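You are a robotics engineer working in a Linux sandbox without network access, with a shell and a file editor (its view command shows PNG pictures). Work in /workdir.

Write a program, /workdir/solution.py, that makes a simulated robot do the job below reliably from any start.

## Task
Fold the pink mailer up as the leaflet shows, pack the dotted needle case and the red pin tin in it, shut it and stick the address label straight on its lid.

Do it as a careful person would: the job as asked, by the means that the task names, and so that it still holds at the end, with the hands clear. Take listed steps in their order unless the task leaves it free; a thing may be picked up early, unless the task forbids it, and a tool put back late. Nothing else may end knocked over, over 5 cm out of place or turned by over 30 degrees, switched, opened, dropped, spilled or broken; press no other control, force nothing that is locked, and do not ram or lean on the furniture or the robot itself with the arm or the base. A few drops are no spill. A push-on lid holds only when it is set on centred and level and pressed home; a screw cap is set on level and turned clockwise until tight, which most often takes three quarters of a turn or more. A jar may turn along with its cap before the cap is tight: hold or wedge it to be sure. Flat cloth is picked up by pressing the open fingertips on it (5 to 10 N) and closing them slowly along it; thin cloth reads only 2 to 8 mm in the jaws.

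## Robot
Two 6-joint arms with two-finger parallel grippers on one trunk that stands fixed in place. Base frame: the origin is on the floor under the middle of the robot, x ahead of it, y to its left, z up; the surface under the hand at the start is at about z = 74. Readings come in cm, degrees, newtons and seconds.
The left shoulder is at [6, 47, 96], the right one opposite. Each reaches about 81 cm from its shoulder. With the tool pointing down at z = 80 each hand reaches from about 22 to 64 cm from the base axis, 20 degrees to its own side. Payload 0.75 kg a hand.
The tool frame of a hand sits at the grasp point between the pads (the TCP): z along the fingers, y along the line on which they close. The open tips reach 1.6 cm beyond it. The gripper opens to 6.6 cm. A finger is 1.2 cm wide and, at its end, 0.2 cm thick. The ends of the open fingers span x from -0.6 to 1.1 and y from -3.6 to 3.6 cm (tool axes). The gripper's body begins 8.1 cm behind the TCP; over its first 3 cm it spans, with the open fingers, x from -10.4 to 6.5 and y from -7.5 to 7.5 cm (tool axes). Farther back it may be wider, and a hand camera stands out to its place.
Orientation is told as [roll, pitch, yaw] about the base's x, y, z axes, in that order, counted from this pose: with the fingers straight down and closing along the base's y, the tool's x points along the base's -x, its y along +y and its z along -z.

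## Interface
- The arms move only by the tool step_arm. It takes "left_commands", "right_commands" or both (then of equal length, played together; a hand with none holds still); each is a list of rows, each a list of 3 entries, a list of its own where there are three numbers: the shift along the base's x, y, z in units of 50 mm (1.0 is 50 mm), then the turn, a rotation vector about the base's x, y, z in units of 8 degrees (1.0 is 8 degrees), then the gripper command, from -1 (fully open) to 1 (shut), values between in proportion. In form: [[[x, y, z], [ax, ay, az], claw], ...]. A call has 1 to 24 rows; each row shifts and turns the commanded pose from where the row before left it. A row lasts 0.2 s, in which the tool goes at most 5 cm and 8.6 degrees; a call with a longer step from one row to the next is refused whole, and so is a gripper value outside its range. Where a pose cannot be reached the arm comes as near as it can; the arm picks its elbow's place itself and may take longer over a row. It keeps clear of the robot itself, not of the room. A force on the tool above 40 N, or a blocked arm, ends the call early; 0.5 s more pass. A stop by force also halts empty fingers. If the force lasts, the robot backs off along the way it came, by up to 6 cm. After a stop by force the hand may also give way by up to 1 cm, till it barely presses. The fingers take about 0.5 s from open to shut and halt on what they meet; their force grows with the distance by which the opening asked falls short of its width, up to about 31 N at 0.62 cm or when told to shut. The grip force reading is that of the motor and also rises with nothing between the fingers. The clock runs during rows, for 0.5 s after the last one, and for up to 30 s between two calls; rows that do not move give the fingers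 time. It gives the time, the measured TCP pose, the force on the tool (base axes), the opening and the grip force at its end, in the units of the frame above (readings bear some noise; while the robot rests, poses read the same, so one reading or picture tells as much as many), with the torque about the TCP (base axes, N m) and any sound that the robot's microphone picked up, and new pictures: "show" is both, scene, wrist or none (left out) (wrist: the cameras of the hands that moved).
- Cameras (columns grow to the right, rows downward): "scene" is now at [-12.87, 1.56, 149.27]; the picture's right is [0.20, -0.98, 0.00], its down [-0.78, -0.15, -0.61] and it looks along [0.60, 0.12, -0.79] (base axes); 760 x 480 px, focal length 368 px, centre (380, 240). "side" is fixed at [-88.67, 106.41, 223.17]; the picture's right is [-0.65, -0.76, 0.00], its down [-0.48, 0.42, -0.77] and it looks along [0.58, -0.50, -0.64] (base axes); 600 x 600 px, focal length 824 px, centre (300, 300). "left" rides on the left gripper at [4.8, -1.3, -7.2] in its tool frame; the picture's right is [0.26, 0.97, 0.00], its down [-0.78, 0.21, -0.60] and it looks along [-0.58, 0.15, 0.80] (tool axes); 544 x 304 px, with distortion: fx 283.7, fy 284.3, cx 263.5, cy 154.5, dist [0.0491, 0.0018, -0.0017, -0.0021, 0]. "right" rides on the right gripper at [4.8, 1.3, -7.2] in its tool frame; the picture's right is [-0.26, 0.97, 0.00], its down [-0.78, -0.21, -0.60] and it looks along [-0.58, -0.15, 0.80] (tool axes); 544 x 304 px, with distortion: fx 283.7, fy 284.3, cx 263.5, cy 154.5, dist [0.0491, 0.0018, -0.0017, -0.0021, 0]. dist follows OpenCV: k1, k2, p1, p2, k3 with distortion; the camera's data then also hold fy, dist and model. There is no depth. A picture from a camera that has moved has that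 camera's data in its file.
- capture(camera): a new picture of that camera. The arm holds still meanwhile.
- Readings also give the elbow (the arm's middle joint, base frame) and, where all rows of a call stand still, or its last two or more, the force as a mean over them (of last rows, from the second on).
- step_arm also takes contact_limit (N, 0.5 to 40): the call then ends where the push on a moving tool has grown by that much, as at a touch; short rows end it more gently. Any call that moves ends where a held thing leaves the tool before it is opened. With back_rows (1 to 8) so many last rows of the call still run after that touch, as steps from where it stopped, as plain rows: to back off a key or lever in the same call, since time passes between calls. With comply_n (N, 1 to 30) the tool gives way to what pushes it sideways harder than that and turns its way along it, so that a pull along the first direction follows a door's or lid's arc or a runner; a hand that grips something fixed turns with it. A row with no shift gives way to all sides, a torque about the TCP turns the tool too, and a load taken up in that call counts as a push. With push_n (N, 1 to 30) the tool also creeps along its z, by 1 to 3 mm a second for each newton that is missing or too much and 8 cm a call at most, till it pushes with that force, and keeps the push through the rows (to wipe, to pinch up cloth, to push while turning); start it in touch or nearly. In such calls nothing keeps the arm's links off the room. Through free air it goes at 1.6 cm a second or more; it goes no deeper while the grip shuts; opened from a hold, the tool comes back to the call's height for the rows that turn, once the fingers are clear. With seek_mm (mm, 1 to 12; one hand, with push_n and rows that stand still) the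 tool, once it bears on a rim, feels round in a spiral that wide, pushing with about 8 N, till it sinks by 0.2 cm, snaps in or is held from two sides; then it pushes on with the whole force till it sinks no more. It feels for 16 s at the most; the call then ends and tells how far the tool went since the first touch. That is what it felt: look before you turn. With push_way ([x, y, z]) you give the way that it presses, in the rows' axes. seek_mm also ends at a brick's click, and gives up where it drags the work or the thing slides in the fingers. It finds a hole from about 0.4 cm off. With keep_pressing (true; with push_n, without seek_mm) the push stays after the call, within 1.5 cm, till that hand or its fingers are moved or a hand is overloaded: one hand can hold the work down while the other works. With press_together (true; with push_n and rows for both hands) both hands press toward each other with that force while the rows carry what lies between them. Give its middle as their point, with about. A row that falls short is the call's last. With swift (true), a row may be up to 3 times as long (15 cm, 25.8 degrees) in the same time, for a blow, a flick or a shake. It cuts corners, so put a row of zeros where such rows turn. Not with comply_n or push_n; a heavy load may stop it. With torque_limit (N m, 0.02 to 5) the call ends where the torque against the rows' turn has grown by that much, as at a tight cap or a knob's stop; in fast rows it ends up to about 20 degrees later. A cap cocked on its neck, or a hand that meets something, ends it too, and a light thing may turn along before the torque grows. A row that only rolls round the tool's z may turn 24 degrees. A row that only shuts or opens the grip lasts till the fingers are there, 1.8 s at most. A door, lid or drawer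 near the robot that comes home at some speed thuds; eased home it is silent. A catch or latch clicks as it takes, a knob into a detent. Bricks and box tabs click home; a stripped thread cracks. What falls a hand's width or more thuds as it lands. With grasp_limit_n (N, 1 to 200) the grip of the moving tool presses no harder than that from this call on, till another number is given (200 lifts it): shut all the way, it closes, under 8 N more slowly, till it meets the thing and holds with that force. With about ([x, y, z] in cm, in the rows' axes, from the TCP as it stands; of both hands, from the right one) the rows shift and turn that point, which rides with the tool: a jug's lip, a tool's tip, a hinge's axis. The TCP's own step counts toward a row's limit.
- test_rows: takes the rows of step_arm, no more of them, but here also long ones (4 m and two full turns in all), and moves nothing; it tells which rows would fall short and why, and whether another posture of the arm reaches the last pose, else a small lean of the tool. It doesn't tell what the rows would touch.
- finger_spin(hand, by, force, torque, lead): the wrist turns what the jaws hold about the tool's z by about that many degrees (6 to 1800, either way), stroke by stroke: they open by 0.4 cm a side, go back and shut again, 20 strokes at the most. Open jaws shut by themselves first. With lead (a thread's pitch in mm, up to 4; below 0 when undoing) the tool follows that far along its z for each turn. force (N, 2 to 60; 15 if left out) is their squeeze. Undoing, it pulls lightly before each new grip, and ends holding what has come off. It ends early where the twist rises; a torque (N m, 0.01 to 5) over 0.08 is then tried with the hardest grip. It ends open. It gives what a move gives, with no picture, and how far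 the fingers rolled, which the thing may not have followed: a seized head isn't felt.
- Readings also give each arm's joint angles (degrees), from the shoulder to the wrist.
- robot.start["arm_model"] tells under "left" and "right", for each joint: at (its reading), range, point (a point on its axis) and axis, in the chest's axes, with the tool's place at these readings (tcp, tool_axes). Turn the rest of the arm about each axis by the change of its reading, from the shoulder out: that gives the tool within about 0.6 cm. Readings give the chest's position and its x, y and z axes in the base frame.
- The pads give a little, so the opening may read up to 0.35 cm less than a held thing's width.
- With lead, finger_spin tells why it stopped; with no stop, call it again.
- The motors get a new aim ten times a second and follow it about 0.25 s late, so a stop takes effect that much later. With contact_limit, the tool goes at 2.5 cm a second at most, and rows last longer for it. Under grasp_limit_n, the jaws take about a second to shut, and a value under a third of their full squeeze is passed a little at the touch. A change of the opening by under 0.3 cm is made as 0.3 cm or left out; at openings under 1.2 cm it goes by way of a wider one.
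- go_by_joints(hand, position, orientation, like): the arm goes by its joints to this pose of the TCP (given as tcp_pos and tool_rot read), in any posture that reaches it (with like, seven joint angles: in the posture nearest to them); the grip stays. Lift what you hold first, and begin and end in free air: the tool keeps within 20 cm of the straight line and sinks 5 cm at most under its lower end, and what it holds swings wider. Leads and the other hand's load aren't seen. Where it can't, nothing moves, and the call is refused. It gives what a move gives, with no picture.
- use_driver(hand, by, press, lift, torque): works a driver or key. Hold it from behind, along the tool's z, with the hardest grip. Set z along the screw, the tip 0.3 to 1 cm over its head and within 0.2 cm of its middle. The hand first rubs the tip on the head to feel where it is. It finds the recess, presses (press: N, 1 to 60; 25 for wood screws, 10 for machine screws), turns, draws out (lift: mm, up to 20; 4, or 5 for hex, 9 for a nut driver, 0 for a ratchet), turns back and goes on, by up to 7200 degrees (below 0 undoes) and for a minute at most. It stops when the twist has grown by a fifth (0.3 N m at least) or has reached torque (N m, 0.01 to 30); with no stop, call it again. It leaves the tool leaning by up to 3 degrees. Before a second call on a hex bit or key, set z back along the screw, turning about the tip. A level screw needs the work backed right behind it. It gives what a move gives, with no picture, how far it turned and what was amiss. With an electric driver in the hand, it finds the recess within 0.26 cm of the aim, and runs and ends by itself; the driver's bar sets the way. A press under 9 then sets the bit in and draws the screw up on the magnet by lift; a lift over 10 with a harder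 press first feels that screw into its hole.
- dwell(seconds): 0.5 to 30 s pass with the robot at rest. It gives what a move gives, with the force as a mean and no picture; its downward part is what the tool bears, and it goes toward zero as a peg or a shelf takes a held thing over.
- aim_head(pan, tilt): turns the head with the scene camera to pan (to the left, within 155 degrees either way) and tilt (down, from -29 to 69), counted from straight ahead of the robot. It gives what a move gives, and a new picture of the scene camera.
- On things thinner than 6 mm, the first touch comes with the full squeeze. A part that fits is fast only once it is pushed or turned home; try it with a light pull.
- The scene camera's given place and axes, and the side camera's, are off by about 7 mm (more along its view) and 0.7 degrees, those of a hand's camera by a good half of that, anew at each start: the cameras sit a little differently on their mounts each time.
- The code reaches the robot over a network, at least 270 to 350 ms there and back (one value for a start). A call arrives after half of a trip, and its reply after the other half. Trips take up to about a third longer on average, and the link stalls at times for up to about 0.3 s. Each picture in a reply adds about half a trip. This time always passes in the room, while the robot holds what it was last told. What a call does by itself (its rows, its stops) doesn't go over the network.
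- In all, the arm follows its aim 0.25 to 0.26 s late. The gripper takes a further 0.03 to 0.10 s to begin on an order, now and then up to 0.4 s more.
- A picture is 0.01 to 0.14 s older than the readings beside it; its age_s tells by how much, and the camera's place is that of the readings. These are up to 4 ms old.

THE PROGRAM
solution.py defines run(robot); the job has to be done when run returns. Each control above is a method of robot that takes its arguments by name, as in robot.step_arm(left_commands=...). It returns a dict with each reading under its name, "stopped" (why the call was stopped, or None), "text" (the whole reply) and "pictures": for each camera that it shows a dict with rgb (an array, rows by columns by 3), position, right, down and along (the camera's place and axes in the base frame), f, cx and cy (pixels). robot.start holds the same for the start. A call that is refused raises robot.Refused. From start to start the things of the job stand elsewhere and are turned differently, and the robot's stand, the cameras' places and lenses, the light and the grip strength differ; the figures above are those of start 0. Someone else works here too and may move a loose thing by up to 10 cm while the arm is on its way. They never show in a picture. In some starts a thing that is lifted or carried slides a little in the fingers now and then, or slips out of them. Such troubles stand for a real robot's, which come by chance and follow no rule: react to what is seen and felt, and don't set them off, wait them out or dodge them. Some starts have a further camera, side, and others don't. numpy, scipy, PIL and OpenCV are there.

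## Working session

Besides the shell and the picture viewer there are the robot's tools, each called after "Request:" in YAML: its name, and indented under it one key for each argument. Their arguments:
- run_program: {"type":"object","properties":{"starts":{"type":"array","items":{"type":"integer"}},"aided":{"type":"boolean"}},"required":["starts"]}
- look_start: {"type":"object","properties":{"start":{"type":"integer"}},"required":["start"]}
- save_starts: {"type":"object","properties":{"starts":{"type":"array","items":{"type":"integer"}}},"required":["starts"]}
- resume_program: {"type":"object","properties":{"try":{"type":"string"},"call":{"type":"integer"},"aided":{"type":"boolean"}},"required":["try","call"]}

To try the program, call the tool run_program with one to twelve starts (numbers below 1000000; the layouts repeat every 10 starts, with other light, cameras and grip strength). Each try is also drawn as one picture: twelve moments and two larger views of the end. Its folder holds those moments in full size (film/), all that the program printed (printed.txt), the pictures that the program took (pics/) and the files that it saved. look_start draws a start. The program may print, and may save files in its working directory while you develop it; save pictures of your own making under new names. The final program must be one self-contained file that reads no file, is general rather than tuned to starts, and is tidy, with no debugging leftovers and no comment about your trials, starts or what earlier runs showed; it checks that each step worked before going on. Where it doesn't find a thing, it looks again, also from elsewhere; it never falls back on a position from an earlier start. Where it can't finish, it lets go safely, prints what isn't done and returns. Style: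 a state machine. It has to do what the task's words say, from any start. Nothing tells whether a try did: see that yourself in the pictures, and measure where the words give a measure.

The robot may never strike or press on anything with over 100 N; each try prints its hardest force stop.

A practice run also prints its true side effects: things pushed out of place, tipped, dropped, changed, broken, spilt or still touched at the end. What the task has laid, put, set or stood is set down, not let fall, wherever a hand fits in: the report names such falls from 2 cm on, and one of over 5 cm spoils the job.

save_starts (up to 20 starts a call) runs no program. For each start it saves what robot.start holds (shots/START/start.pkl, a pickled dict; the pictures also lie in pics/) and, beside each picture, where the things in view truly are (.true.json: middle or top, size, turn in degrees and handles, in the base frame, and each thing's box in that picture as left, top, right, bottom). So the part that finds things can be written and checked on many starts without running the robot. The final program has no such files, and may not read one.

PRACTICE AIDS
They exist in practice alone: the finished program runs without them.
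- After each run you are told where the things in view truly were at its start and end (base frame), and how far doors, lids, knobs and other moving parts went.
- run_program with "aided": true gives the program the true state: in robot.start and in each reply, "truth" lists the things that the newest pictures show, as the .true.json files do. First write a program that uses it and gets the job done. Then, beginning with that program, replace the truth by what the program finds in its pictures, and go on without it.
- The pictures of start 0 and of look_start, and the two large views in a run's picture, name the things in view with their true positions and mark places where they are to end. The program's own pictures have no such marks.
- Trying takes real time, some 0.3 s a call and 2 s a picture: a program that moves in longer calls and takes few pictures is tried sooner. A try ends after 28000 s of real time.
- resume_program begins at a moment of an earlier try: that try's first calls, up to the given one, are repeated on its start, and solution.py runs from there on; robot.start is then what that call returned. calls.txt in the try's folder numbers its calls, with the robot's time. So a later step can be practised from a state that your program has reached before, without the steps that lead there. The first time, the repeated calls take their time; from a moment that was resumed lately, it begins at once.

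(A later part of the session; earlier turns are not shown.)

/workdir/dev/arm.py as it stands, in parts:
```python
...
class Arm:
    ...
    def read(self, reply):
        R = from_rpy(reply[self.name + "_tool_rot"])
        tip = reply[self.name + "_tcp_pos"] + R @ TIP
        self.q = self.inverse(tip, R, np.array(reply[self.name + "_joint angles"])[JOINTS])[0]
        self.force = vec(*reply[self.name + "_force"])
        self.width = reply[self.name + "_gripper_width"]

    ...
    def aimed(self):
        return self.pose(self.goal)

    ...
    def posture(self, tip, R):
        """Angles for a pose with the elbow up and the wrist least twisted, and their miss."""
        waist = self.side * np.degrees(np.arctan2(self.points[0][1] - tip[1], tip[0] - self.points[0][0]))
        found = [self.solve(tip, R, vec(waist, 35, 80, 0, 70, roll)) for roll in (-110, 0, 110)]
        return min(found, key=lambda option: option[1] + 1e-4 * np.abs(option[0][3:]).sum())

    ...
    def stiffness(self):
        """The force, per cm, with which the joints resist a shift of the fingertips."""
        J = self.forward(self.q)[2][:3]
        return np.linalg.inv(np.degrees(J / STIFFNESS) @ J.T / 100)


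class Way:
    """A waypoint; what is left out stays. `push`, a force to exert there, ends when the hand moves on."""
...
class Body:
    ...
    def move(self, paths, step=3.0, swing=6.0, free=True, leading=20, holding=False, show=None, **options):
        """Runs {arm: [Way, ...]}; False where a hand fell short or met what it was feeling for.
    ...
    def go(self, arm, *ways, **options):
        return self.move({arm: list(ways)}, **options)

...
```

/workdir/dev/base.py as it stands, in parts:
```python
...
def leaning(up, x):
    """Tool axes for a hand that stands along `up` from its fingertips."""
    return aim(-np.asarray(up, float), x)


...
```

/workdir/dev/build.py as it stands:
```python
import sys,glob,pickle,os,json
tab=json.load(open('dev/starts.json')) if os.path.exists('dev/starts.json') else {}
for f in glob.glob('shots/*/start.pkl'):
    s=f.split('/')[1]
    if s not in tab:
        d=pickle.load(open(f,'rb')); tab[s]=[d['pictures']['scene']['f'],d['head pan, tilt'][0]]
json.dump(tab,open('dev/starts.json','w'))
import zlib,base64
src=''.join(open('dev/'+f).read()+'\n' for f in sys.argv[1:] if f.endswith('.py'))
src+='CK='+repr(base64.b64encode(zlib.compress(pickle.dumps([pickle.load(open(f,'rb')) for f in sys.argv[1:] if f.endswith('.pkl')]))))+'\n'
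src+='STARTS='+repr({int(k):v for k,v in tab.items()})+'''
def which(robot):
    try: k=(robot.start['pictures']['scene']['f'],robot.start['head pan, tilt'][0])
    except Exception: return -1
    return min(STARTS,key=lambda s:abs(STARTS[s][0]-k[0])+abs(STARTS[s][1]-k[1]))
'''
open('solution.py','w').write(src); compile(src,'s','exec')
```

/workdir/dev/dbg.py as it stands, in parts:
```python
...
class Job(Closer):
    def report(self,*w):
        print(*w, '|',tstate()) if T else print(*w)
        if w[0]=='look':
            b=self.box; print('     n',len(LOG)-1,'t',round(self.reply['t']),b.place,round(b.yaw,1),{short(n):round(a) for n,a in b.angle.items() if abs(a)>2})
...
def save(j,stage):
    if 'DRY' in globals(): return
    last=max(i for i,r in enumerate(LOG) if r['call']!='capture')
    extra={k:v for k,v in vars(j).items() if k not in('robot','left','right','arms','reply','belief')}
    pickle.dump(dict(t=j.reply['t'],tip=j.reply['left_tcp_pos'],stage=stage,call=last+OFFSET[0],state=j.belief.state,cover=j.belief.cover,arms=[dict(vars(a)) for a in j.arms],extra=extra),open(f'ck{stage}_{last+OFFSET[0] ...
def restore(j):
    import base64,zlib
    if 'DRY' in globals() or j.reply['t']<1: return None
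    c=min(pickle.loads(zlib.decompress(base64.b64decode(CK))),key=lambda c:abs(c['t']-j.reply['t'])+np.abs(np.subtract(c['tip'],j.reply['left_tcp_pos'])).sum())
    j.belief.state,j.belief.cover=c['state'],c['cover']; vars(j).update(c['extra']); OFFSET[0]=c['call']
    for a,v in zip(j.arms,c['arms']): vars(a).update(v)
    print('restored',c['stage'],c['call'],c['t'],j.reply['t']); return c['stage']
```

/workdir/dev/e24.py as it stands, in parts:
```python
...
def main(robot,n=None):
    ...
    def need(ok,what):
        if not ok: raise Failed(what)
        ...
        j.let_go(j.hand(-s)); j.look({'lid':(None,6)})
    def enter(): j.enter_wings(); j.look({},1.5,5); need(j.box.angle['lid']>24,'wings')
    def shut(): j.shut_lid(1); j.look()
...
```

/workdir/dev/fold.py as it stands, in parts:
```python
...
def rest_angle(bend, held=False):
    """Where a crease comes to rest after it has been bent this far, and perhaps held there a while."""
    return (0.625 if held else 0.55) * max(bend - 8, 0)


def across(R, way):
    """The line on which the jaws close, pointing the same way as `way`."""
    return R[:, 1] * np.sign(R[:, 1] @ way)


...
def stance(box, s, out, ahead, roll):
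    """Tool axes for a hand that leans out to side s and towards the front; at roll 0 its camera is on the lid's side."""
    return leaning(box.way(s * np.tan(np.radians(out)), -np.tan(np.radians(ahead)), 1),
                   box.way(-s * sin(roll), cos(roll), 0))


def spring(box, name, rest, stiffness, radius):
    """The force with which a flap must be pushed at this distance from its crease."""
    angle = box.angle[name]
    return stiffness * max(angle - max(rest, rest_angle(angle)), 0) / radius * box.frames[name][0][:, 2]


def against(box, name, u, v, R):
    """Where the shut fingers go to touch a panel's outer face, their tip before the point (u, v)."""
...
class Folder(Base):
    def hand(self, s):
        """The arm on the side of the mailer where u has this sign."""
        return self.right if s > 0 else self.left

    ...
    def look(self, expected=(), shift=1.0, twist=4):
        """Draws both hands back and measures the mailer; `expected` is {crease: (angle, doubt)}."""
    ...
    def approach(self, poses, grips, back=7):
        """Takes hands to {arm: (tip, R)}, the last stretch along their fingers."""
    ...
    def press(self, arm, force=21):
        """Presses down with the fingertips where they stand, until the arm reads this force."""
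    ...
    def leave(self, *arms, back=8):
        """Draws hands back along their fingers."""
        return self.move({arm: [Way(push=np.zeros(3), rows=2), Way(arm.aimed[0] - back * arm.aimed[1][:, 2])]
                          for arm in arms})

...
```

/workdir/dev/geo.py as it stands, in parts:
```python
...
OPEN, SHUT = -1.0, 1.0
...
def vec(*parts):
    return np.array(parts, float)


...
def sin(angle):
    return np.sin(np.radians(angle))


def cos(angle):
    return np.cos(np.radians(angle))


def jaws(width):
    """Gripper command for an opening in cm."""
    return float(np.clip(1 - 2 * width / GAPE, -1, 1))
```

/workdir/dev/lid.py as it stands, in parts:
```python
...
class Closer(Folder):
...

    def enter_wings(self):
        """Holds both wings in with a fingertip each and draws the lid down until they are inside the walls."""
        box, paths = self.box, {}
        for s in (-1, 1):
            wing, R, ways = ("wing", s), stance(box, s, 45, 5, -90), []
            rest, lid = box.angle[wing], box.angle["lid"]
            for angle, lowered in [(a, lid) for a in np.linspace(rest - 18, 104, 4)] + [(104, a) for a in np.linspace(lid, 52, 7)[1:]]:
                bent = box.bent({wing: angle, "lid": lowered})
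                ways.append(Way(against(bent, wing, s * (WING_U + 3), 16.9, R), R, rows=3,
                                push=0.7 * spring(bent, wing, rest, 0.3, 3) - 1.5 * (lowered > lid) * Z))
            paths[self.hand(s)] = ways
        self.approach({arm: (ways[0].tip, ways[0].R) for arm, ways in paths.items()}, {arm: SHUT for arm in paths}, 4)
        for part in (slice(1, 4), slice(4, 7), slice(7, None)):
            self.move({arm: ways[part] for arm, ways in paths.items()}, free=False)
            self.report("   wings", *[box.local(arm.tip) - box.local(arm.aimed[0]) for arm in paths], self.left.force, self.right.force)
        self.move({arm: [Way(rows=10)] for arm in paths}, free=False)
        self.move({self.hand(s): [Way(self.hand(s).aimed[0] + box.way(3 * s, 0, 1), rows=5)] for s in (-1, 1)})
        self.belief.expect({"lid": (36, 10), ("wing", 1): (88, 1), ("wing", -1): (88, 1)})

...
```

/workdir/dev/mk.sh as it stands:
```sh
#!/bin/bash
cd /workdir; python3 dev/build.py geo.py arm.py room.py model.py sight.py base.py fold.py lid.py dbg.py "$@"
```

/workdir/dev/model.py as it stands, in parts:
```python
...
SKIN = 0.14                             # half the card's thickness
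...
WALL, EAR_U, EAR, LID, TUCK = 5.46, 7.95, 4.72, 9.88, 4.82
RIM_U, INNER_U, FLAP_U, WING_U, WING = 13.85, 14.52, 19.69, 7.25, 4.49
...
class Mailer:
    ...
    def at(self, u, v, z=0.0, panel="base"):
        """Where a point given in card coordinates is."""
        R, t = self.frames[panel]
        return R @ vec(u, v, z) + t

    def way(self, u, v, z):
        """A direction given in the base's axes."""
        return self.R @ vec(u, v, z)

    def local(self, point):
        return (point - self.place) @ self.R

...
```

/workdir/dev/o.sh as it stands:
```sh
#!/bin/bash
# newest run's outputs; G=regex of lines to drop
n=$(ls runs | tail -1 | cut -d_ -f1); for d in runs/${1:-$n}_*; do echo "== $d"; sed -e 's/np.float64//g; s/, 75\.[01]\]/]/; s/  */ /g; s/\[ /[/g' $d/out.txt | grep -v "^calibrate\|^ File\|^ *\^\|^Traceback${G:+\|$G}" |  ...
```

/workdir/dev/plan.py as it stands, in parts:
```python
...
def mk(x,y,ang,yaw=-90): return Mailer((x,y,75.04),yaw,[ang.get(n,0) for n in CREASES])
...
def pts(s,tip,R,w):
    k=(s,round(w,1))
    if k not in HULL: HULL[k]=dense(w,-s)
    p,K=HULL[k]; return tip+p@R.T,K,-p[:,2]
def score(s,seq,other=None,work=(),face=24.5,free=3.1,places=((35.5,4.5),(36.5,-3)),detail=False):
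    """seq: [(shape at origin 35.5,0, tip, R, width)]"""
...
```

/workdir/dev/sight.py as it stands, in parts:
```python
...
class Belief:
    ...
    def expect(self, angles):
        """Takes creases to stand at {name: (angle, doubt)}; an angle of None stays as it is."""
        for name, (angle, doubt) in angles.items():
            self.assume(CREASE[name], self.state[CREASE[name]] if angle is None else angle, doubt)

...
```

```bash
cd /workdir; cat > tmp/p1.py <<'E'
exec(open('/workdir/dev/plan.py').read())
BOX={'front':90,'back':90}
for s in(1,-1): BOX.update({('outer',s):90,('rim',s):80,('inner',s):100,('front ear',s):90,('back ear',s):90})
def pinch(b,s,al,cam,d,v):
    R=b.frames['wing',s][0]
    return b.at(s*(WING_U+d),v,0,('wing',s)),leaning(R@vec(s*sin(al),cos(al),0),cam*s*R[:,0])
path=[(0,0),(5,25),(10,50),(12,75),(12,98),(24,98),(38,98)]
for cfg in [{-1:(5,-1,3.2,17.4),1:(38,1,2.9,16.7)},{1:(5,-1,3.2,17.4),-1:(38,1,2.9,16.7)},{-1:(3,-1,3.2,17.4),1:(33,1,2.9,16.7)},{-1:(3,-1,3.2,17.4),1:(36,-1,2.9,16.7)},{-1:(3,-1,3.3,17.4),1:(36,1,2.9,15.5)}]:
    print(cfg)
    for lid,w in path:
        b=mk(35.5,0,{**BOX,'lid':lid,('wing',1):w,('wing',-1):w}); out=[]
        P={}
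        for s in(-1,1):
            tip,R=pinch(b,s,*cfg[s]); P[s]=pts(s,tip,R,.3)[0]
            sc,det=score(s,[(b,tip,R,.3)],work=[('wing',s)],detail=True,places=((35.5,4.5),(36.5,-3)))
            out.append(f"{ARM[s].posture(tip,R)[0].round()} {dict(list(det.items())[:3])}")
        print('  ',lid,w,'gap %.1f'%cKDTree(P[1]).query(P[-1])[0].min(),*out)
E
python3 tmp/p1.py | sed 's/  */ /g; s/\. / /g'
```

```text
{-1: (5, -1, 3.2, 17.4), 1: (38, 1, 2.9, 16.7)}
 0 0 gap 15.3 [ 45 31 79 4 67 133.] {'cube-tuck': 0.8, 'work': 2.3, 'q5': 2.9} [ 34 24 101 49 42 -89.] {'work': 1.8, 'q5': 1.9, 'tip-lid': 3.2}
 5 25 gap 15.0 [ 49 26 88 -3 58 165.] {'limit': 0.8, 'cube-tuck': 1.3, 'work': 2.3} [ 44 16 116 49 13 -67.] {'q5': 0.6, 'work': 1.8, 'tip-lid': 3.1}
 10 50 gap 9.1 [ 55 24 93 -12 53 -159.] {'limit': 1.2, 'cube-tuck': 1.6, 'q5': 2.2} [ 58 16 120 -89 17 98.] {'q5': 0.7, 'work': 1.8, 'tip-lid': 3.1}
 12 75 gap 3.3 [ 58 25 91 -17 54 -128.] {'cube-tuck': 1.7, 'q5': 2.3, 'work': 2.3} [ 68 23 112 -76 40 111.] {'q5': 1.7, 'work': 1.8, 'tip-lid': 3.1}
 12 98 gap 0.4 [ 60 29 86 -18 59 -104.] {'finger-tuck': 1.7, 'work': 2.3, 'q5': 2.4} [ 71 31 97 -61 58 117.] {'work': 1.8, 'q5': 2.5, 'tip-lid': 3.0}
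 24 98 gap 0.4 [ 66 27 95 -35 52 -86.] {'finger-tuck': 1.7, 'q5': 2.1, 'work': 2.3} [ 76 36 100 -75 64 134.] {'work': 1.8, 'limit': 2.8, 'q5': 2.8}
 38 98 gap 0.4 [ 72 29 102 -57 51 -61.] {'finger-tuck': 1.7, 'plate': 1.9, 'q5': 2.1} [ 79 44 100 94 -75 -32.] {'q5': -3.4, 'plate': 0.8, 'work': 1.8}
{1: (5, -1, 3.2, 17.4), -1: (38, 1, 2.9, 16.7)}
 0 0 gap 15.3 [ 35 24 101 49 42 -89.] {'work': 1.8, 'q5': 1.9, 'tip-lid': 3.2} [ 45 31 78 4 67 133.] {'cube-tuck': 0.8, 'work': 2.3, 'q5': 3.0}
 5 25 gap 15.0 [ 44 16 116 49 13 -67.] {'q5': 0.6, 'work': 1.8, 'tip-lid': 3.1} [ 49 26 88 -3 58 165.] {'limit': 0.6, 'cube-tuck': 1.3, 'work': 2.3}
 10 50 gap 9.1 [ 58 16 120 -89 17 98.] {'q5': 0.7, 'work': 1.8, 'tip-lid': 3.1} [ 55 24 93 -12 53 -159.] {'limit': 1.2, 'cube-tuck': 1.6, 'q5': 2.3}
 12 75 gap 3.3 [ 68 23 112 -76 40 111.] {'q5': 1.7, 'work': 1.8, 'tip-lid': 3.1} [ 58 25 91 -17 54 -128.] {'cube-tuck': 1.7, 'work': 2.3, 'q5': 2.3}
 12 98 gap 0.4 [ 71 31 97 -61 58 117.] {'work': 1.8, 'q5': 2.5, 'tip-lid': 3.0} [ 60 29 86 -18 59 -104.] {'finger-tuck': 1.7, 'work': 2.3, 'q5': 2.5}
 24 98 gap 0.4 [ 76 36 100 -75 64 134.] {'work': 1.8, 'q5': 2.8, 'tip-lid': 3.0} [ 66 27 95 -35 52 -86.] {'finger-tuck': 1.7, 'q5': 2.2, 'work': 2.3}
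 38 98 gap 0.4 [ 79 44 100 94 -75 -32.] {'q5': -3.4, 'plate': 0.8, 'work': 1.8} [ 72 29 102 -57 51 -61.] {'finger-tuck': 1.7, 'plate': 1.9, 'q5': 2.2}
{-1: (3, -1, 3.2, 17.4), 1: (33, 1, 2.9, 16.7)}
 0 0 gap 13.6 [ 45 32 77 2 69 135.] {'cube-tuck': 0.6, 'work': 2.2, 'q5': 3.0} [ 36 24 99 39 44 -80.] {'work': 1.8, 'q5': 2.0, 'tip-lid': 2.8}
 5 25 gap 13.4 [ 50 27 85 -3 61 166.] {'limit': 0.8, 'cube-tuck': 1.2, 'work': 2.2} [ 45 17 112 25 18 -43.] {'q5': 0.9, 'work': 1.8, 'tip-lid': 2.8}
 10 50 gap 8.3 [ 54 25 90 -11 56 -160.] {'limit': 1.2, 'cube-tuck': 1.5, 'work': 2.2} [ 57 17 116 -62 18 71.] {'q5': 0.7, 'work': 1.8, 'tip-lid': 2.8}
 12 75 gap 2.9 [ 58 26 90 -15 56 -130.] {'cube-tuck': 1.7, 'work': 2.2, 'q5': 2.4} [ 66 23 109 -66 39 100.] {'q5': 1.6, 'work': 1.8, 'tip-lid': 2.8}
 12 98 gap 0.2 [ 59 29 85 -15 60 -106.] {'finger-tuck': 1.4, 'work': 2.2, 'q5': 2.5} [ 69 30 96 -55 56 111.] {'work': 1.8, 'q5': 2.4, 'tip-lid': 2.7}
 24 98 gap 0.2 [ 65 27 94 -32 52 -89.] {'finger-tuck': 1.4, 'q5': 2.1, 'work': 2.2} [ 74 34 100 -70 61 129.] {'work': 1.8, 'q5': 2.6, 'tip-lid': 2.7}
 38 98 gap 0.2 [ 71 29 101 -55 50 -64.] {'finger-tuck': 1.4, 'q5': 2.1, 'work': 2.2} [ 79 41 101 97 -71 -35.] {'q5': -3.1, 'work': 1.8, 'plate': 2.1}
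{-1: (3, -1, 3.2, 17.4), 1: (36, -1, 2.9, 16.7)}
 0 0 gap 14.7 [ 45 32 77 2 69 135.] {'cube-tuck': 0.6, 'work': 2.2, 'q5': 3.0} [ 35 24 101 46 42 93.] {'work': 1.8, 'q5': 1.9, 'tip-lid': 3.6}
 5 25 gap 15.1 [ 50 27 85 -3 61 166.] {'limit': 0.8, 'cube-tuck': 1.2, 'work': 2.2} [ 44 16 116 41 14 121.] {'q5': 0.7, 'work': 1.8, 'limit': 3.5}
 10 50 gap 9.3 [ 54 25 90 -11 56 -160.] {'limit': 1.2, 'cube-tuck': 1.5, 'work': 2.2} [ 58 16 120 -82 17 -89.] {'q5': 0.6, 'work': 1.8, 'tip-lid': 3.5}
 12 75 gap 3.6 [ 58 26 90 -15 56 -130.] {'cube-tuck': 1.7, 'work': 2.2, 'q5': 2.4} [ 67 23 111 -73 40 -71.] {'q5': 1.7, 'work': 1.8, 'plate': 3.4}
 12 98 gap 0.5 [ 59 29 85 -15 60 -106.] {'finger-tuck': 1.4, 'work': 2.2, 'q5': 2.5} [ 71 31 97 -59 57 -64.] {'work': 1.8, 'q5': 2.5, 'limit': 3.2}
 24 98 gap 0.5 [ 65 27 94 -32 52 -89.] {'finger-tuck': 1.4, 'q5': 2.1, 'work': 2.2} [ 76 36 100 -73 63 -47.] {'plate': 0.1, 'work': 1.8, 'q5': 2.8}
 38 98 gap 0.5 [ 71 29 101 -55 50 -64.] {'finger-tuck': 1.4, 'q5': 2.1, 'work': 2.2} [ 79 44 100 -85 74 -33.] {'plate': -0.3, "finger-('inner', 1)": 1.6, 'table': 1.6}
{-1: (3, -1, 3.3, 17.4), 1: (36, 1, 2.9, 15.5)}
 0 0 gap 14.2 [ 45 32 77 2 69 134.] {'cube-tuck': 0.6, 'work': 2.3, 'q5': 3.0} [ 35 25 101 46 41 -87.] {'work': 0.9, 'q5': 1.9, 'tip-lid': 3.1}
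 5 25 gap 14.0 [ 50 27 86 -3 61 166.] {'limit': 0.8, 'cube-tuck': 1.2, 'work': 2.3} [ 45 18 115 43 13 -61.] {'q5': 0.6, 'work': 0.9, 'tip-lid': 3.1}
 10 50 gap 9.0 [ 55 25 91 -11 56 -160.] {'limit': 1.2, 'cube-tuck': 1.5, 'work': 2.3} [ 57 18 119 -85 17 93.] {'q5': 0.6, 'work': 0.9, 'tip-lid': 3.0}
 12 75 gap 3.6 [ 58 26 90 -15 56 -130.] {'cube-tuck': 1.7, 'work': 2.3, 'q5': 2.3} [ 67 25 111 -74 39 109.] {'work': 0.9, 'q5': 1.6, 'tip-lid': 3.0}
 12 98 gap 0.5 [ 59 29 85 -15 59 -106.] {'finger-tuck': 1.5, 'work': 2.3, 'q5': 2.5} [ 70 32 96 -60 56 116.] {'work': 0.9, 'q5': 2.4, 'tip-lid': 2.8}
 24 98 gap 0.5 [ 65 27 94 -32 52 -88.] {'finger-tuck': 1.5, 'q5': 2.1, 'work': 2.3} [ 74 37 100 -74 62 133.] {'work': 0.9, 'q5': 2.7, 'limit': 2.7}
 38 98 gap 0.5 [ 72 29 101 -55 50 -64.] {'finger-tuck': 1.5, 'q5': 2.1, 'work': 2.3} [ 78 44 100 94 -73 -32.] {'q5': -3.4, 'plate': 0.6, 'work': 0.9}
```

```bash
cd /workdir; cat > dev/e26.py <<'E'
def main(robot,n=None):
    j=Job(robot); stage=restore(j); box=j.box; s=1; arm=j.right
    def pose(b):
        R=b.frames['tuck'][0]; return b.at(2.5*s,21.9,0,'tuck'),leaning(R@vec(s*sin(15),cos(15),0),s*R[:,0])
    holder=j.left
    # push the lid forward with a fingertip behind it while the other hand holds the rim
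    R=stance(box,s,8,5,-90)
    ways=[Way(against(box.bent({'lid':a}),'lid',3,19.6,R),R,rows=2) for a in (-18,-10,0,10,20,26)]
    R=stance(box,s,35,-10,-90)
    ways=[Way(against(box.bent({'lid':a}),'lid',5,18.5,R),R,rows=2) for a in (-22,-10,0,10,20,27)]
    j.approach({holder:(box.at(-8.1*s,-2,5.8),stance(box,-s,33,8,180)),arm:(ways[0].tip,R)},{holder:SHUT,arm:SHUT},6)
    j.press(holder,22)
    j.go(arm,*ways[1:],Way(push=-2.5*box.v,rows=2),Way(rows=15),free=False); j.report('lid pushed',arm.force)
    j.go(arm,Way(ways[1].tip)); j.leave(arm,holder); j.look({'lid':(6,8)})
    box,paths=j.box,{}
    for s in (-1,1):
        wing,R,ways=('wing',s),stance(box,s,45,5,-90),[]
        rest,lid=box.angle[wing],box.angle['lid']
        for angle,lowered in [(a,lid) for a in np.linspace(rest-18,95,4)]+[(95,a) for a in np.linspace(lid,52,7)[1:]]:
            bent=box.bent({wing:angle,'lid':lowered})
            ways.append(Way(against(bent,wing,s*(WING_U+2.4),17,R),R,rows=3,push=0.7*spring(bent,wing,rest,0.38,2.4)-1.5*(lowered>lid)*Z))
        paths[j.hand(s)]=ways
    j.approach({arm:(ways[0].tip,ways[0].R) for arm,ways in paths.items()},{arm:SHUT for arm in paths},4)
    for part in [slice(1,4)]+[slice(k,k+1) for k in range(4,10)]:
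        j.move({arm:ways[part] for arm,ways in paths.items()},free=False)
        j.report('   wings',*[box.local(arm.tip)-box.local(arm.aimed[0]) for arm in paths],j.left.force,j.right.force)
    j.move({j.hand(s):[Way(j.hand(s).aimed[0]+box.way(3*s,0,1),rows=5)] for s in (-1,1)})
    j.look({'lid':(36,20),('wing',1):(85,8),('wing',-1):(85,8)},1.5,5); save(j,11)
E
dev/mk.sh e26.py runs/045_start6/ck10_171.pkl
```

```text
(no output)
```

Request:
resume_program:
  try: "045_start6"
  call: 171
  aided: true

```text
start 6: the program ran to its end; ended at 595 s after 18 calls; force stops 0; side effects: none; picture: runs/047_start6/film.png
truly, at the start (base frame, cm): pink mailer middle [29.6, -3.6, 75.0], turned -91.0 degrees; dotted needle case middle [46.8, 23.9, 75.7], turned -99.0 degrees; pink mailer inside top [30.0, -3.6, 75.2], turned -91.0 degrees; red pin tin middle [29.1, 20.5, 75.7], turned -108.0 degrees; address label middle [36.5, -32.8, 82.4], turned -91.0 degrees; pink mailer right outer wall middle [29.4, -14.7, 75.0], turned to 0.0 degrees (shut 90.0, open 0.0); pink mailer right back ear middle [37.1, -14.0, 75.0], turned to 0.0 degrees (shut 90.0, open 0.0); pink mailer right wall top middle [29.3, -17.8, 75.0], turned to -0.0 degrees (shut 90.0, open 0.0); pink mailer right inner wall middle [29.2, -20.8, 75.0], turned to -0.0 degrees (shut 90.0, open 0.0); pink mailer back wall middle [37.5, -3.8, 75.0], turned to -0.0 degrees (shut 90.0, open 0.0); black project board middle [36.6, -3.7, 74.4], turned -91.0 degrees; pink mailer right front ear middle [21.6, -13.6, 75.0], turned to -0.0 degrees (shut 90.0, open 0.0); pink mailer right lid wing middle [45.1, -13.1, 75.0], turned to 0.0 degrees (shut 90.0, open 0.0); pink mailer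 left inner wall middle [30.0, 13.6, 75.0], turned to -0.0 degrees (shut 90.0, open 0.0); pink mailer left wall top middle [30.0, 10.6, 75.0], turned to -0.0 degrees (shut 90.0, open 0.0); pink mailer left outer wall middle [29.9, 7.5, 75.0], turned to 0.0 degrees (shut 90.0, open 0.0)
truly, at the end (base frame, cm): pink mailer middle [30.7, -2.5, 75.0], turned -93.0 degrees; dotted needle case middle [46.8, 23.9, 75.7], turned -99.0 degrees; pink mailer inside top [31.1, -2.6, 75.2], turned -93.0 degrees; red pin tin middle [28.8, 21.7, 75.7], turned -96.0 degrees; address label middle [36.5, -32.8, 82.4], turned -91.0 degrees; pink mailer left lid wing middle [33.9, 5.1, 85.5], turned to 71.4 degrees (shut 90.0, open 0.0); pink mailer right lid wing middle [33.0, -10.5, 85.5], turned to 71.4 degrees (shut 90.0, open 0.0); pink mailer left wall top middle [31.1, 5.5, 80.6], turned to 80.3 degrees (shut 90.0, open 0.0); pink mailer right wall top middle [30.2, -10.5, 80.6], turned to 80.2 degrees (shut 90.0, open 0.0); pink mailer left outer wall middle [31.1, 5.8, 77.8], turned to 89.6 degrees (shut 90.0, open 0.0); pink mailer right outer wall middle [30.2, -10.9, 77.8], turned to 89.6 degrees (shut 90.0, open 0.0); pink mailer left inner wall middle [31.1, 5.1, 78.0], turned to 98.8 degrees (shut 90.0, open 0.0); pink mailer right inner wall middle [30.2, -10.2, 78.0], turned to 98.9 degrees (shut 90.0, open 0.0); pink mailer left front ear middle [28.2, 5.6, 77.7], turned to 89.4 degrees (shut 90.0, open 0.0); pink mailer right front ear middle [27.3, -10.4, 77.7], turned to 89.4 degrees (shut 90.0, open 0.0); pink mailer lid middle [35.4, -2.8, 85.5], turned to 2.9 degrees (shut 90.0, open 0.0)
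truly, parts that move: pink mailer right outer wall turns from 90 (shut) to 0 (open) degrees: 0 at the start, 0 to 89.6 on the way, 89.6 at the end; pink mailer right back ear turns from 90 (shut) to 0 (open) degrees: 0 at the start, 0 to 89.5 on the way, 89.5 at the end; pink mailer right wall top turns from 90 (shut) to 0 (open) degrees: -0 at the start, -0 to 80.2 on the way, 80.2 at the end; pink mailer right inner wall turns from 90 (shut) to 0 (open) degrees: -0 at the start, -0 to 98.9 on the way, 98.9 at the end; pink mailer back wall turns from 90 (shut) to 0 (open) degrees: -0 at the start, -0 to 90.9 on the way, 90.9 at the end; pink mailer right front ear turns from 90 (shut) to 0 (open) degrees: -0 at the start, -0 to 89.4 on the way, 89.4 at the end; pink mailer right lid wing turns from 90 (shut) to 0 (open) degrees: 0 at the start, 0 to 92.8 on the way, 71.4 at the end; pink mailer left inner wall turns from 90 (shut) to 0 (open) degrees: -0 at the start, -0 to 99 on the way, 98.8 at the end
```

```bash
cd /workdir; G="press \[" dev/o.sh | sed -E 's/ (L|R)(BE|FE|IW|OW|WT)=[0-9]+//g'
```

```text
== runs/047_start6
model restored 10 171 552.4 552.4
lid pushed [3.1 0.9 -0.5] | M[34.5, -2.6]-93/1 FW=90 LLW=71 L=18 RLW=71 TF=51
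look 0.99 | M[34.5, -2.6]-94/0 LLW=71 RLW=71
 n 8 t 574 [34.82 -2.8 75.13] -93.0 {'front': 90, 'back': 91, 'lid': 4, 'tuck': 58, 'Ro': 89, 'Rr': 79, 'Ri': 100, 'Rfe': 90, 'Rbe': 90, 'Rw': 71, 'Lo': 89, 'Lr': 79, 'Li': 100, 'Lfe': 90, 'Lbe': 90, 
 wings [0.09 0.06 -0.19] [0.08 0.18 0.12] [-1.7 4.2 1.7] [-3.3 -3.8 0.6] | M[34.0, -2.7, 75.6]-93/6 LLW=92 L=3 RLW=87 TF=51
 wings [0.08 -0.15 -0.4 ] [0.1 -0.03 -0.03] [2.4 -0.8 -1.2] [1.8 -0.3 -0.9] | M[32.2, -2.6, 75.2]-93/2 LLW=91 L=4 RLW=88 TF=51
 wings [0.11 -0.03 -0.15] [0.15 0. -0.05] [2.5 0.3 -0.9] [1.1 -0.7 2. ] | M[31.4, -2.6]-93/0 LLW=90 L=6 RLW=87 TF=51
 wings [0.09 -0.08 -0.1 ] [0.07 -0.07 0.05] [0.7 1. 0.5] [0.8 -0.4 1.1] | M[31.2, -2.6]-93/0 LLW=90 L=8 RLW=90 TF=51
 wings [0.12 -0.17 -0.03] [0.06 -0.06 0.06] [0.6 0.6 1.1] [0.9 -1.4 1.7] | M[30.9, -2.6]-93/0 LLW=91 L=7 RLW=90
 wings [0.11 -0.26 -0.03] [-0.04 -0.14 0.07] [1.1 0.6 0.9] [0.8 -1.1 1. ] | M[30.8, -2.5]-93/0 LLW=91 RLW=92
 wings [0.15 -0.33 -0.03] [-0.08 -0.23 0.1 ] [0.8 0. 1.8] [0.9 -0.5 0.6] | M[30.7, -2.5]-93/0 LLW=91 RLW=93
look 0.96 | M[30.7, -2.5]-93/0 LLW=71 L=3 RLW=71
 n 18 t 595 [31.01 -2.73 75.12] -93.4 {'front': 90, 'back': 91, 'lid': 3, 'tuck': 58, 'Ro': 89, 'Rr': 79, 'Ri': 100, 'Rfe': 90, 'Rbe': 90, 'Rw': 72, 'Lo': 89, 'Lr': 79, 'Li': 100, 'Lfe': 90, 'Lbe': 90
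real 85
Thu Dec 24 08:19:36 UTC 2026
```

```bash
cd /workdir; python3 - <<'E'
s=open('dev/lid.py').read()
a=s.index('    def enter_wings'); 
s=s[:a]+'''    def squeeze_ways(self, s, target):
        """The path on which one finger folds a wing against the lid while the other backs the lid."""
        box, wing, ways = self.box, ("wing", s), []
        rest, R, back = box.angle[wing], stance(box, s, 50, box.angle["lid"], 90), -box.frames["lid"][0][:, 2]
        for angle in np.linspace(rest - 20, target, 12):
            bent = box.bent({wing: angle})
            finger = bent.at(s * (WING_U + 3.1), 16.4, -SKIN - 0.45 * max(sin(angle), 0) ** 2, wing)
            width = (box.at(0, 16.4, -SKIN - np.interp(angle, (90, 115), (0.7, 0)), "lid") - finger) @ back
            push = 0.6 * spring(bent, wing, rest, 0.27, 3.1)
            ways.append(Way(finger + across(R, back) * width / 2, R, jaws(width), push - back * (push @ back), rows=2))
        return ways

    def squeeze_wings(self, target):
        box = self.box
        paths = {self.hand(s): self.squeeze_ways(s, target) for s in (-1, 1)}
        self.approach({arm: (ways[0].tip, ways[0].R) for arm, ways in paths.items()}, {arm: ways[0].grip for arm, ways in paths.items()}, 4)
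        for part in (slice(1, 7), slice(7, 10), slice(10, None)):
            self.move({arm: ways[part] for arm, ways in paths.items()}, free=False)
            self.report("   wings", *[box.local(arm.tip) - box.local(arm.aimed[0]) for arm in paths], self.left.width, self.right.width)
        self.move({arm: [Way(rows=5)] + [Way(way.tip, way.R, way.grip, rows=2) for way in ways[-2:1:-1]] for arm, ways in paths.items()})
        self.leave(*paths, back=5)
        self.belief.expect({("wing", s): (rest_angle(target, True), 10) for s in (-1, 1)})

    def hold_rim(self, s):
        """Where a hand bears on the finished side wall s, clear of the lid."""
        return self.box.at(8.1 * s, -2, 5.8), stance(self.box, s, 33, 8, 180)

    def shut_ways(self, s):
        """The path on which one finger steers the tuck behind the front wall while the other lowers the lid."""
        box, ways = self.box, []
        lid, tuck = box.angle["lid"], box.angle["tuck"]
        for angles in ((lid - 7, tuck - 7), (lid, tuck), (max(lid, 15), tuck + 3), (max(lid, 30), tuck + 8), (max(lid, 43), tuck + 20),
                       (48, 86), (50, 102), (51, 119), (58, 119), (65, 118), (72, 114)):
            bent = box.bent({"lid": angles[0], "tuck": angles[1]})
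            front, back = bent.at(2.5 * s, 23.1, -SKIN - 0.05, "tuck"), bent.at(2.5 * s, 17.9, -SKIN - 0.05, "lid")
            R = stance(box, s, 0, max(angles[0] + angles[1] / 2 - 90, 0), -90)
            width, torque = np.linalg.norm(front - back), 0.55 * max(angles[0] - max(lid, rest_angle(angles[0])), 0)
            ways.append(Way(front + across(R, box.v) * width / 2, R, jaws(width), 0.06 * torque * bent.frames["lid"][0][:, 2], rows=3))
        for angle, lean in ((73, 15), (75, -3), (82, -8), (90, -8)):
            bent, R = box.bent({"lid": angle, "tuck": 180 - angle}), stance(box, s, 0, lean, -90)
            ways.append(Way(bent.at(2.5 * s, 17.9, -SKIN, "lid") - across(R, box.v) * 2.1, R, jaws(4.2), -2 * Z, rows=3))
        return ways

    def shut_lid(self, s):
        """Steers lid and tuck into the box and presses the lid home."""
        box, arm, holder, ways = self.box, self.hand(s), self.hand(-s), self.shut_ways(s)
        self.approach({holder: self.hold_rim(-s), arm: (ways[0].tip, ways[0].R)}, {holder: SHUT, arm: ways[0].grip}, 6)
        self.press(holder, 20)
        for part in (ways[1:4], ways[4:6], ways[6:8], ways[8:9], ways[9:11], ways[11:13], ways[13:]):
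            self.go(arm, *part, free=False)
            self.report("   lid", box.local(arm.tip) - box.local(arm.aimed[0]), arm.force, arm.width)
        self.press(arm, 10)
        self.go(arm, Way(rows=18), free=False)
        self.report("   down", box.local(arm.tip), arm.force)
        self.leave(arm, holder)
        self.report("   left")
        self.belief.expect({"lid": (88, 8), "tuck": (92, 4), ("wing", 1): (90, 1), ("wing", -1): (90, 1)})
'''
open('dev/lid.py','w').write(s)
s=open('dev/e24.py').read()
s=s.replace("def enter(): j.enter_wings(); j.look({},1.5,5); need(j.box.angle['lid']>24,'wings')","def enter(): j.squeeze_wings(162); j.look({'lid':(None,8)},1.5,5); need(min(j.box.angle['wing',1],j.box.angle['wing',-1])>86,'wings')")
open('dev/e24.py','w').write(s)
E
dev/mk.sh e24.py runs/045_start6/ck10_171.pkl; python3 dev/dry.py 6 | grep "\[[a-z_]*:\|##" | tail -22 | cut -c1-330
```

```text
    [let_go:1288] l finger-front 0.2 @0
## stage 10
    [squeeze_wings:1349] l finger-('wing', -1) -0.1 @2; r finger-('wing', 1) -0.1 @2
    [squeeze_wings:1349] l finger-('wing', -1) -0.1 @0; r finger-('wing', 1) -0.1 @0
    [squeeze_wings:1351] l finger-('wing', -1) -0.1 @2; r finger-('wing', 1) -0.1 @2
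## stage 11
    [shut_lid:1378] r reach -2.2 @2
    [shut_lid:1381] r reach -13.9 @2; r limit 0.0 [ 48.7  70.    2.   -0.  115.9 -41.3] @1
    [shut_lid:1381] r reach -15.1 @1; r limit 0.0 [ 54.7  70.    2.    0.1 126.  -35.3] @0
    [shut_lid:1381] r reach -40.3 @1; r limit 0.0 [ 57.1  70.    2.   -4.2 126.  -37. ] @0; hands 0.2 @1
    [shut_lid:1381] r reach -50.7 @0; r limit 0.0 [ 61.4  70.    2.  -36.9 126.  -78.3] @0; hands 0.2 @0
    [shut_lid:1381] r reach -65.9 @1; r limit 0.0 [ 64.2  70.    2.  -47.1 126.  -87.3] @0; hands 0.4 @0
    [shut_lid:1381] r reach -36.4 @0; r limit 0.0 [ 69.   70.    2.  -57.8 126.  -90.5] @0
    [shut_lid:1381] r reach -12.9 @1; r limit 0.0 [ 56.9  70.    2.    6.7 126.  -26. ] @0
    [shut_lid:1383] r limit 0.0 [ 56.4  70.    2.   17.1 126.  -11.1] @0
    [shut_lid:1383] r limit 0.0 [ 56.4  70.    2.   17.1 126.  -11.1] @0
    [shut_lid:1383] r limit 0.0 [ 56.4  70.    2.   17.1 126.  -11.1] @0
    [shut_lid:1383] r limit 0.0 [ 56.4  70.    2.   17.1 126.  -11.1] @0
    [shut_lid:1383] r limit 0.0 [ 56.4  70.    2.   17.1 126.  -11.1] @0
    [shut_lid:1384] r limit 0.0 [ 56.4  70.    2.   17.1 126.  -11.1] @0
    [shut_lid:1386] r reach -3.3 @1; r limit 0.0 [ 56.4  70.    2.   17.1 126.  -11.1] @0
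    [look:942] r reach -57.0 @3; r limit 0.0 [ 54.4  70.    2.   17.4 126.   -9.9] @0
```

```bash
cd /workdir; python3 - <<'E'
s=open('dev/lid.py').read()
s=s.replace("R = stance(box, s, 0, max(angles[0] + angles[1] / 2 - 90, 0), -90)","R = stance(box, s, 12, max(angles[0] + angles[1] / 2 - 90, 8), -90)")
s=s.replace("stance(box, s, 0, lean, -90)","stance(box, s, 8, lean, -90)")
open('dev/lid.py','w').write(s)
E
dev/mk.sh e24.py runs/045_start6/ck10_171.pkl; python3 dev/dry.py 6 | grep "\[[a-z_]*:\|##" | sed -n '/stage 11/,$p' | cut -c1-330
```

```text
## stage 11
    [shut_lid:1383] r rail-tuck 0.5 @0
    [shut_lid:1383] r rail-tuck 0.5 @0
    [shut_lid:1383] r rail-tuck 0.5 @0
    [shut_lid:1383] r rail-tuck 0.5 @0
    [shut_lid:1383] r rail-tuck 0.5 @0
    [shut_lid:1384] r rail-tuck 0.5 @0
    [shut_lid:1386] r rail-tuck -0.0 @1
```

Request:
resume_program:
  try: "045_start6"
  call: 171
  aided: true

```text
start 6: the program ran to its end; ended at 617 s after 21 calls; force stops 0; side effects: none; picture: runs/048_start6/film.png
truly, at the start (base frame, cm): pink mailer middle [29.6, -3.6, 75.0], turned -91.0 degrees; dotted needle case middle [46.8, 23.9, 75.7], turned -99.0 degrees; pink mailer inside top [30.0, -3.6, 75.2], turned -91.0 degrees; red pin tin middle [29.1, 20.5, 75.7], turned -108.0 degrees; address label middle [36.5, -32.8, 82.4], turned -91.0 degrees; pink mailer right outer wall middle [29.4, -14.7, 75.0], turned to 0.0 degrees (shut 90.0, open 0.0); pink mailer right back ear middle [37.1, -14.0, 75.0], turned to 0.0 degrees (shut 90.0, open 0.0); pink mailer right wall top middle [29.3, -17.8, 75.0], turned to -0.0 degrees (shut 90.0, open 0.0); pink mailer right inner wall middle [29.2, -20.8, 75.0], turned to -0.0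 degrees (shut 90.0, open 0.0); pink mailer back wall middle [37.5, -3.8, 75.0], turned to -0.0 degrees (shut 90.0, open 0.0); black project board middle [36.6, -3.7, 74.4], turned -91.0 degrees; pink mailer right front ear middle [21.6, -13.6, 75.0], turned to -0.0 degrees (shut 90.0, open 0.0); pink mailer right lid wing middle [45.1, -13.1, 75.0], turned to 0.0 degrees (shut 90.0, open 0.0); pink mailer left inner wall middle [30.0, 13.6, 75.0], turned to -0.0 degrees (shut 90.0, open 0.0); pink mailer left wall top middle [30.0, 10.6, 75.0], turned to -0.0 degrees (shut 90.0, open 0.0); pink mailer left outer wall middle [29.9, 7.5, 75.0], turned to 0.0 degrees (shut 90.0, open 0.0)
truly, at the end (base frame, cm): pink mailer middle [35.2, -2.4, 75.0], turned -88.0 degrees; dotted needle case middle [46.8, 23.9, 75.7], turned -99.0 degrees; red pin tin middle [28.8, 21.7, 75.7], turned -96.0 degrees; address label middle [36.5, -32.8, 82.4], turned -91.0 degrees; pink mailer left lid wing middle [34.8, 4.7, 82.0], turned to 89.9 degrees (shut 90.0, open 0.0); pink mailer left wall top middle [34.9, 5.6, 80.6], turned to 80.3 degrees (shut 90.0, open 0.0); pink mailer right lid wing middle [35.3, -9.6, 82.0], turned to 91.7 degrees (shut 90.0, open 0.0); pink mailer right wall top middle [35.5, -10.5, 80.6], turned to 80.4 degrees (shut 90.0, open 0.0); pink mailer left outer wall middle [34.9, 5.9, 77.8], turned to 89.6 degrees (shut 90.0, open 0.0); pink mailer right outer wall middle [35.5, -10.8, 77.8], turned to 89.6 degrees (shut 90.0, open 0.0); pink mailer left front ear middle [32.1, 5.5, 77.6], turned to 89.5 degrees (shut 90.0, open 0.0); pink mailer left inner wall middle [34.9, 5.2, 78.0], turned to 98.9 degrees (shut 90.0, open 0.0); pink mailer right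 front ear middle [32.6, -10.6, 77.6], turned to 89.5 degrees (shut 90.0, open 0.0); pink mailer right inner wall middle [35.5, -10.1, 78.0], turned to 98.8 degrees (shut 90.0, open 0.0); pink mailer tuck flap middle [29.9, -2.6, 86.3], turned to 41.2 degrees (shut 90.0, open 0.0); pink mailer lid middle [36.2, -2.4, 83.5], turned to 51.9 degrees (shut 90.0, open 0.0)
truly, parts that move: pink mailer right outer wall turns from 90 (shut) to 0 (open) degrees: 0 at the start, 0 to 89.6 on the way, 89.6 at the end; pink mailer right back ear turns from 90 (shut) to 0 (open) degrees: 0 at the start, 0 to 89.4 on the way, 89.4 at the end; pink mailer right wall top turns from 90 (shut) to 0 (open) degrees: -0 at the start, -0 to 80.4 on the way, 80.4 at the end; pink mailer right inner wall turns from 90 (shut) to 0 (open) degrees: -0 at the start, -0 to 98.9 on the way, 98.8 at the end; pink mailer back wall turns from 90 (shut) to 0 (open) degrees: -0 at the start, -0 to 90.2 on the way, 90.2 at the end; pink mailer right front ear turns from 90 (shut) to 0 (open) degrees: -0 at the start, -0 to 89.5 on the way, 89.5 at the end; pink mailer right lid wing turns from 90 (shut) to 0 (open) degrees: 0 at the start, 0 to 165.1 on the way, 91.7 at the end; pink mailer left inner wall turns from 90 (shut) to 0 (open) degrees: -0 at the start, -0 to 99 on the way, 98.9 at the end
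```

```bash
cd /workdir; G="press \[" dev/o.sh | sed -E 's/ (L|R)(BE|FE|IW|OW|WT)=[0-9]+//g'
```

```text
== runs/048_start6
model restored 10 171 552.4 552.4
## stage 10
 wings [0.2 -0.26 -0.16] [-0.25 -0.22 -0.14] 3.3 3.3 | M[34.9, -2.1]-87/0 LLW=111 L=-11 RLW=112 TF=51
 wings [0.12 -0.02 -0.25] [-0.01 -0. -0.1 ] 2.27 2.12 | M[34.9, -2.1]-88/0 LLW=143 L=-11 RLW=145 TF=51
 wings [0.04 -0.07 -0.27] [-0.01 0.01 -0.15] 1.3 1.1 | M[34.8, -2.1]-88/1 BW=90 LLW=163 L=-11 RLW=165 TF=51
look 0.98 | M[35.1, -2.2]-89/0 LLW=90 RLW=92
 n 9 t 585 [35.45 -2.41 75.13] -88.5 {'front': 89, 'back': 91, 'lid': -11, 'tuck': 58, 'Ro': 89, 'Rr': 79, 'Ri': 100, 'Rfe': 90, 'Rbe': 90, 'Rw': 97, 'Lo': 89, 'Lr': 79, 'Li': 100, 'Lfe': 90, 'Lbe': 9
## stage 11
 lid [0.26 0.22 0.05] [3.2 3.2 1. ] 4.55 | M[35.1, -2.3]-89/0 FW=90 LLW=90 L=33 RLW=92 TF=56
 lid [0.19 -0.39 -0.04] [-1. 0.2 3.2] 3.98 | M[35.1, -2.3]-89/0 FW=90 LLW=90 L=54 RLW=92 TF=69
 lid [-0.06 -0.84 -0.03] [-2.9 -1. 2.9] 2.98 | M[35.2, -2.3]-88/0 FW=90 LLW=90 L=59 RLW=92 TF=92
 lid [-0.08 -0.8 -0.14] [-3.7 -1.8 3.6] 2.98 | M[35.3, -2.3]-88/0 FW=90 LLW=90 L=66 RLW=92 TF=91
 lid [-0.05 -0.79 0.01] [-3.7 -0.7 4.1] 3.27 | M[35.3, -2.2]-88/0 FW=91 LLW=90 L=79 RLW=92 TF=79
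 lid [0.15 0.01 0.02] [-1.5 -1.8 0.9] 4.17 | M[35.3, -2.2]-87/0 FW=91 LLW=90 L=75 RLW=92 TF=52
 lid [0.22 -0.01 0.41] [-0.4 -2.9 9.9] 4.15 | M[35.3, -2.3]-87/0 FW=91 LLW=90 L=86 RLW=92 TF=42
 down [2.71 -4.3 6.17] [-0.7 -1.9 11.6] | M[35.3, -2.2]-87/0 FW=91 LLW=90 L=86 RLW=92 TF=40
 left | M[35.2, -2.4]-88/0 FW=91 LLW=90 L=52 RLW=92 TF=41
look 0.82 | M[35.2, -2.4]-88/0 LLW=90 L=52 RLW=92 TF=41
 n 21 t 617 [35.59 -2.61 75.13] -87.6 {'front': 89, 'back': 91, 'lid': 61, 'tuck': 7, 'Ro': 89, 'Rr': 79, 'Ri': 100, 'Rfe': 90, 'Rbe': 90, 'Rw': 90, 'Lo': 89, 'Lr': 79, 'Li': 100, 'Lfe': 90, 'Lbe': 90
real 142
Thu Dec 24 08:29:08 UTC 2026
```

```bash
cd /workdir; python3 - <<'E'
s=open('dev/lid.py').read()
a=s.index('    def shut_ways'); 
s=s[:a]+'''    def shut_ways(self, s):
        """The path on which one finger steers the tuck behind the front wall while the other lowers the lid."""
        box, ways = self.box, []
        lid, tuck = box.angle["lid"], box.angle["tuck"]
        for lowered, folded, reach in (
                (lid - 7, tuck - 7, 3.2), (lid, tuck, 3.2), (max(lid, 15), tuck + 3, 3.2), (max(lid, 30), tuck + 8, 3.2),
                (max(lid, 43), tuck + 20, 3.2), (48, 86, 3.2), (50, 102, 3.2), (51, 117, 3.2), (58, 117, 3.2), (65, 116, 2.9), (71, 113, 2.5)):
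            bent = box.bent({"lid": lowered, "tuck": folded})
            front, back = bent.at(2.5 * s, 20.5 + reach, -SKIN - 0.05, "tuck"), bent.at(2.5 * s, 17.9, -SKIN - 0.05, "lid")
            R = stance(box, s, 12, max(lowered + folded / 2 - 90, 8), -90)
            width, push = np.linalg.norm(front - back), spring(bent, "tuck", tuck, 0.3, reach)
            push = push + spring(bent, "lid", lid, 0.55, 7.3) * (folded > 90) - bent.frames["lid"][0][:, 2] * (
                np.linalg.norm(push) * (reach + LID * cos(folded)) / 7.3 * (folded > 90))
            ways.append(Way(front + across(R, box.v) * width / 2, R, jaws(width), 0.7 * push, rows=3))
        for angle, lean in ((73, 15), (75, -3), (82, -8), (90, -8)):
            bent, R = box.bent({"lid": angle, "tuck": 180 - angle}), stance(box, s, 8, lean, -90)
            ways.append(Way(bent.at(2.5 * s, 17.9, -SKIN, "lid") - across(R, box.v) * 2.1, R, jaws(4.2), -2 * Z, rows=3))
        return ways

    def steer(self, arm, ways, extra):
        """Runs ways against a spring with an extra push; gives the extra push that brings the hand to the last of them."""
        self.go(arm, *[Way(way.tip, way.R, way.grip, way.push + extra, way.rows) for way in ways], free=False)
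        for _ in range(2):
            miss = arm.aimed[0] - arm.tip
            self.report("   steer", -miss @ self.box.R, arm.push, arm.force, arm.width)
            if np.linalg.norm(miss) < 0.3:
                break
            self.go(arm, Way(push=arm.push + 0.8 * arm.stiffness() @ miss, rows=3), free=False)
        return arm.push - ways[-1].push

    def shut_lid(self, s):
        """Steers lid and tuck into the box and presses the lid home."""
        box, arm, holder, ways = self.box, self.hand(s), self.hand(-s), self.shut_ways(s)
        self.approach({holder: self.hold_rim(-s), arm: (ways[0].tip, ways[0].R)}, {holder: SHUT, arm: ways[0].grip}, 6)
        self.press(holder, 20)
        extra = np.zeros(3)
        for part in (ways[1:6], ways[6:8], ways[8:9], ways[9:11]):
            extra = self.steer(arm, part, extra)
        for part in (ways[11:13], ways[13:]):
            self.go(arm, *part, free=False)
            self.report("   lid", box.local(arm.tip) - box.local(arm.aimed[0]), arm.force, arm.width)
        self.press(arm, 10)
        self.go(arm, Way(rows=18), free=False)
        self.report("   down", box.local(arm.tip), arm.force)
        self.leave(arm, holder)
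        self.report("   left")
        self.belief.expect({"lid": (88, 8), "tuck": (92, 4), ("wing", 1): (90, 1), ("wing", -1): (90, 1)})
'''
open('dev/lid.py','w').write(s)
E
dev/mk.sh e24.py runs/045_start6/ck10_171.pkl; ls runs/048_start6
```

```text
calls.txt
ck11_180.pkl
ck12_192.pkl
film
film.png
log.pkl
out.txt
pics
printed.txt
solution.py
```

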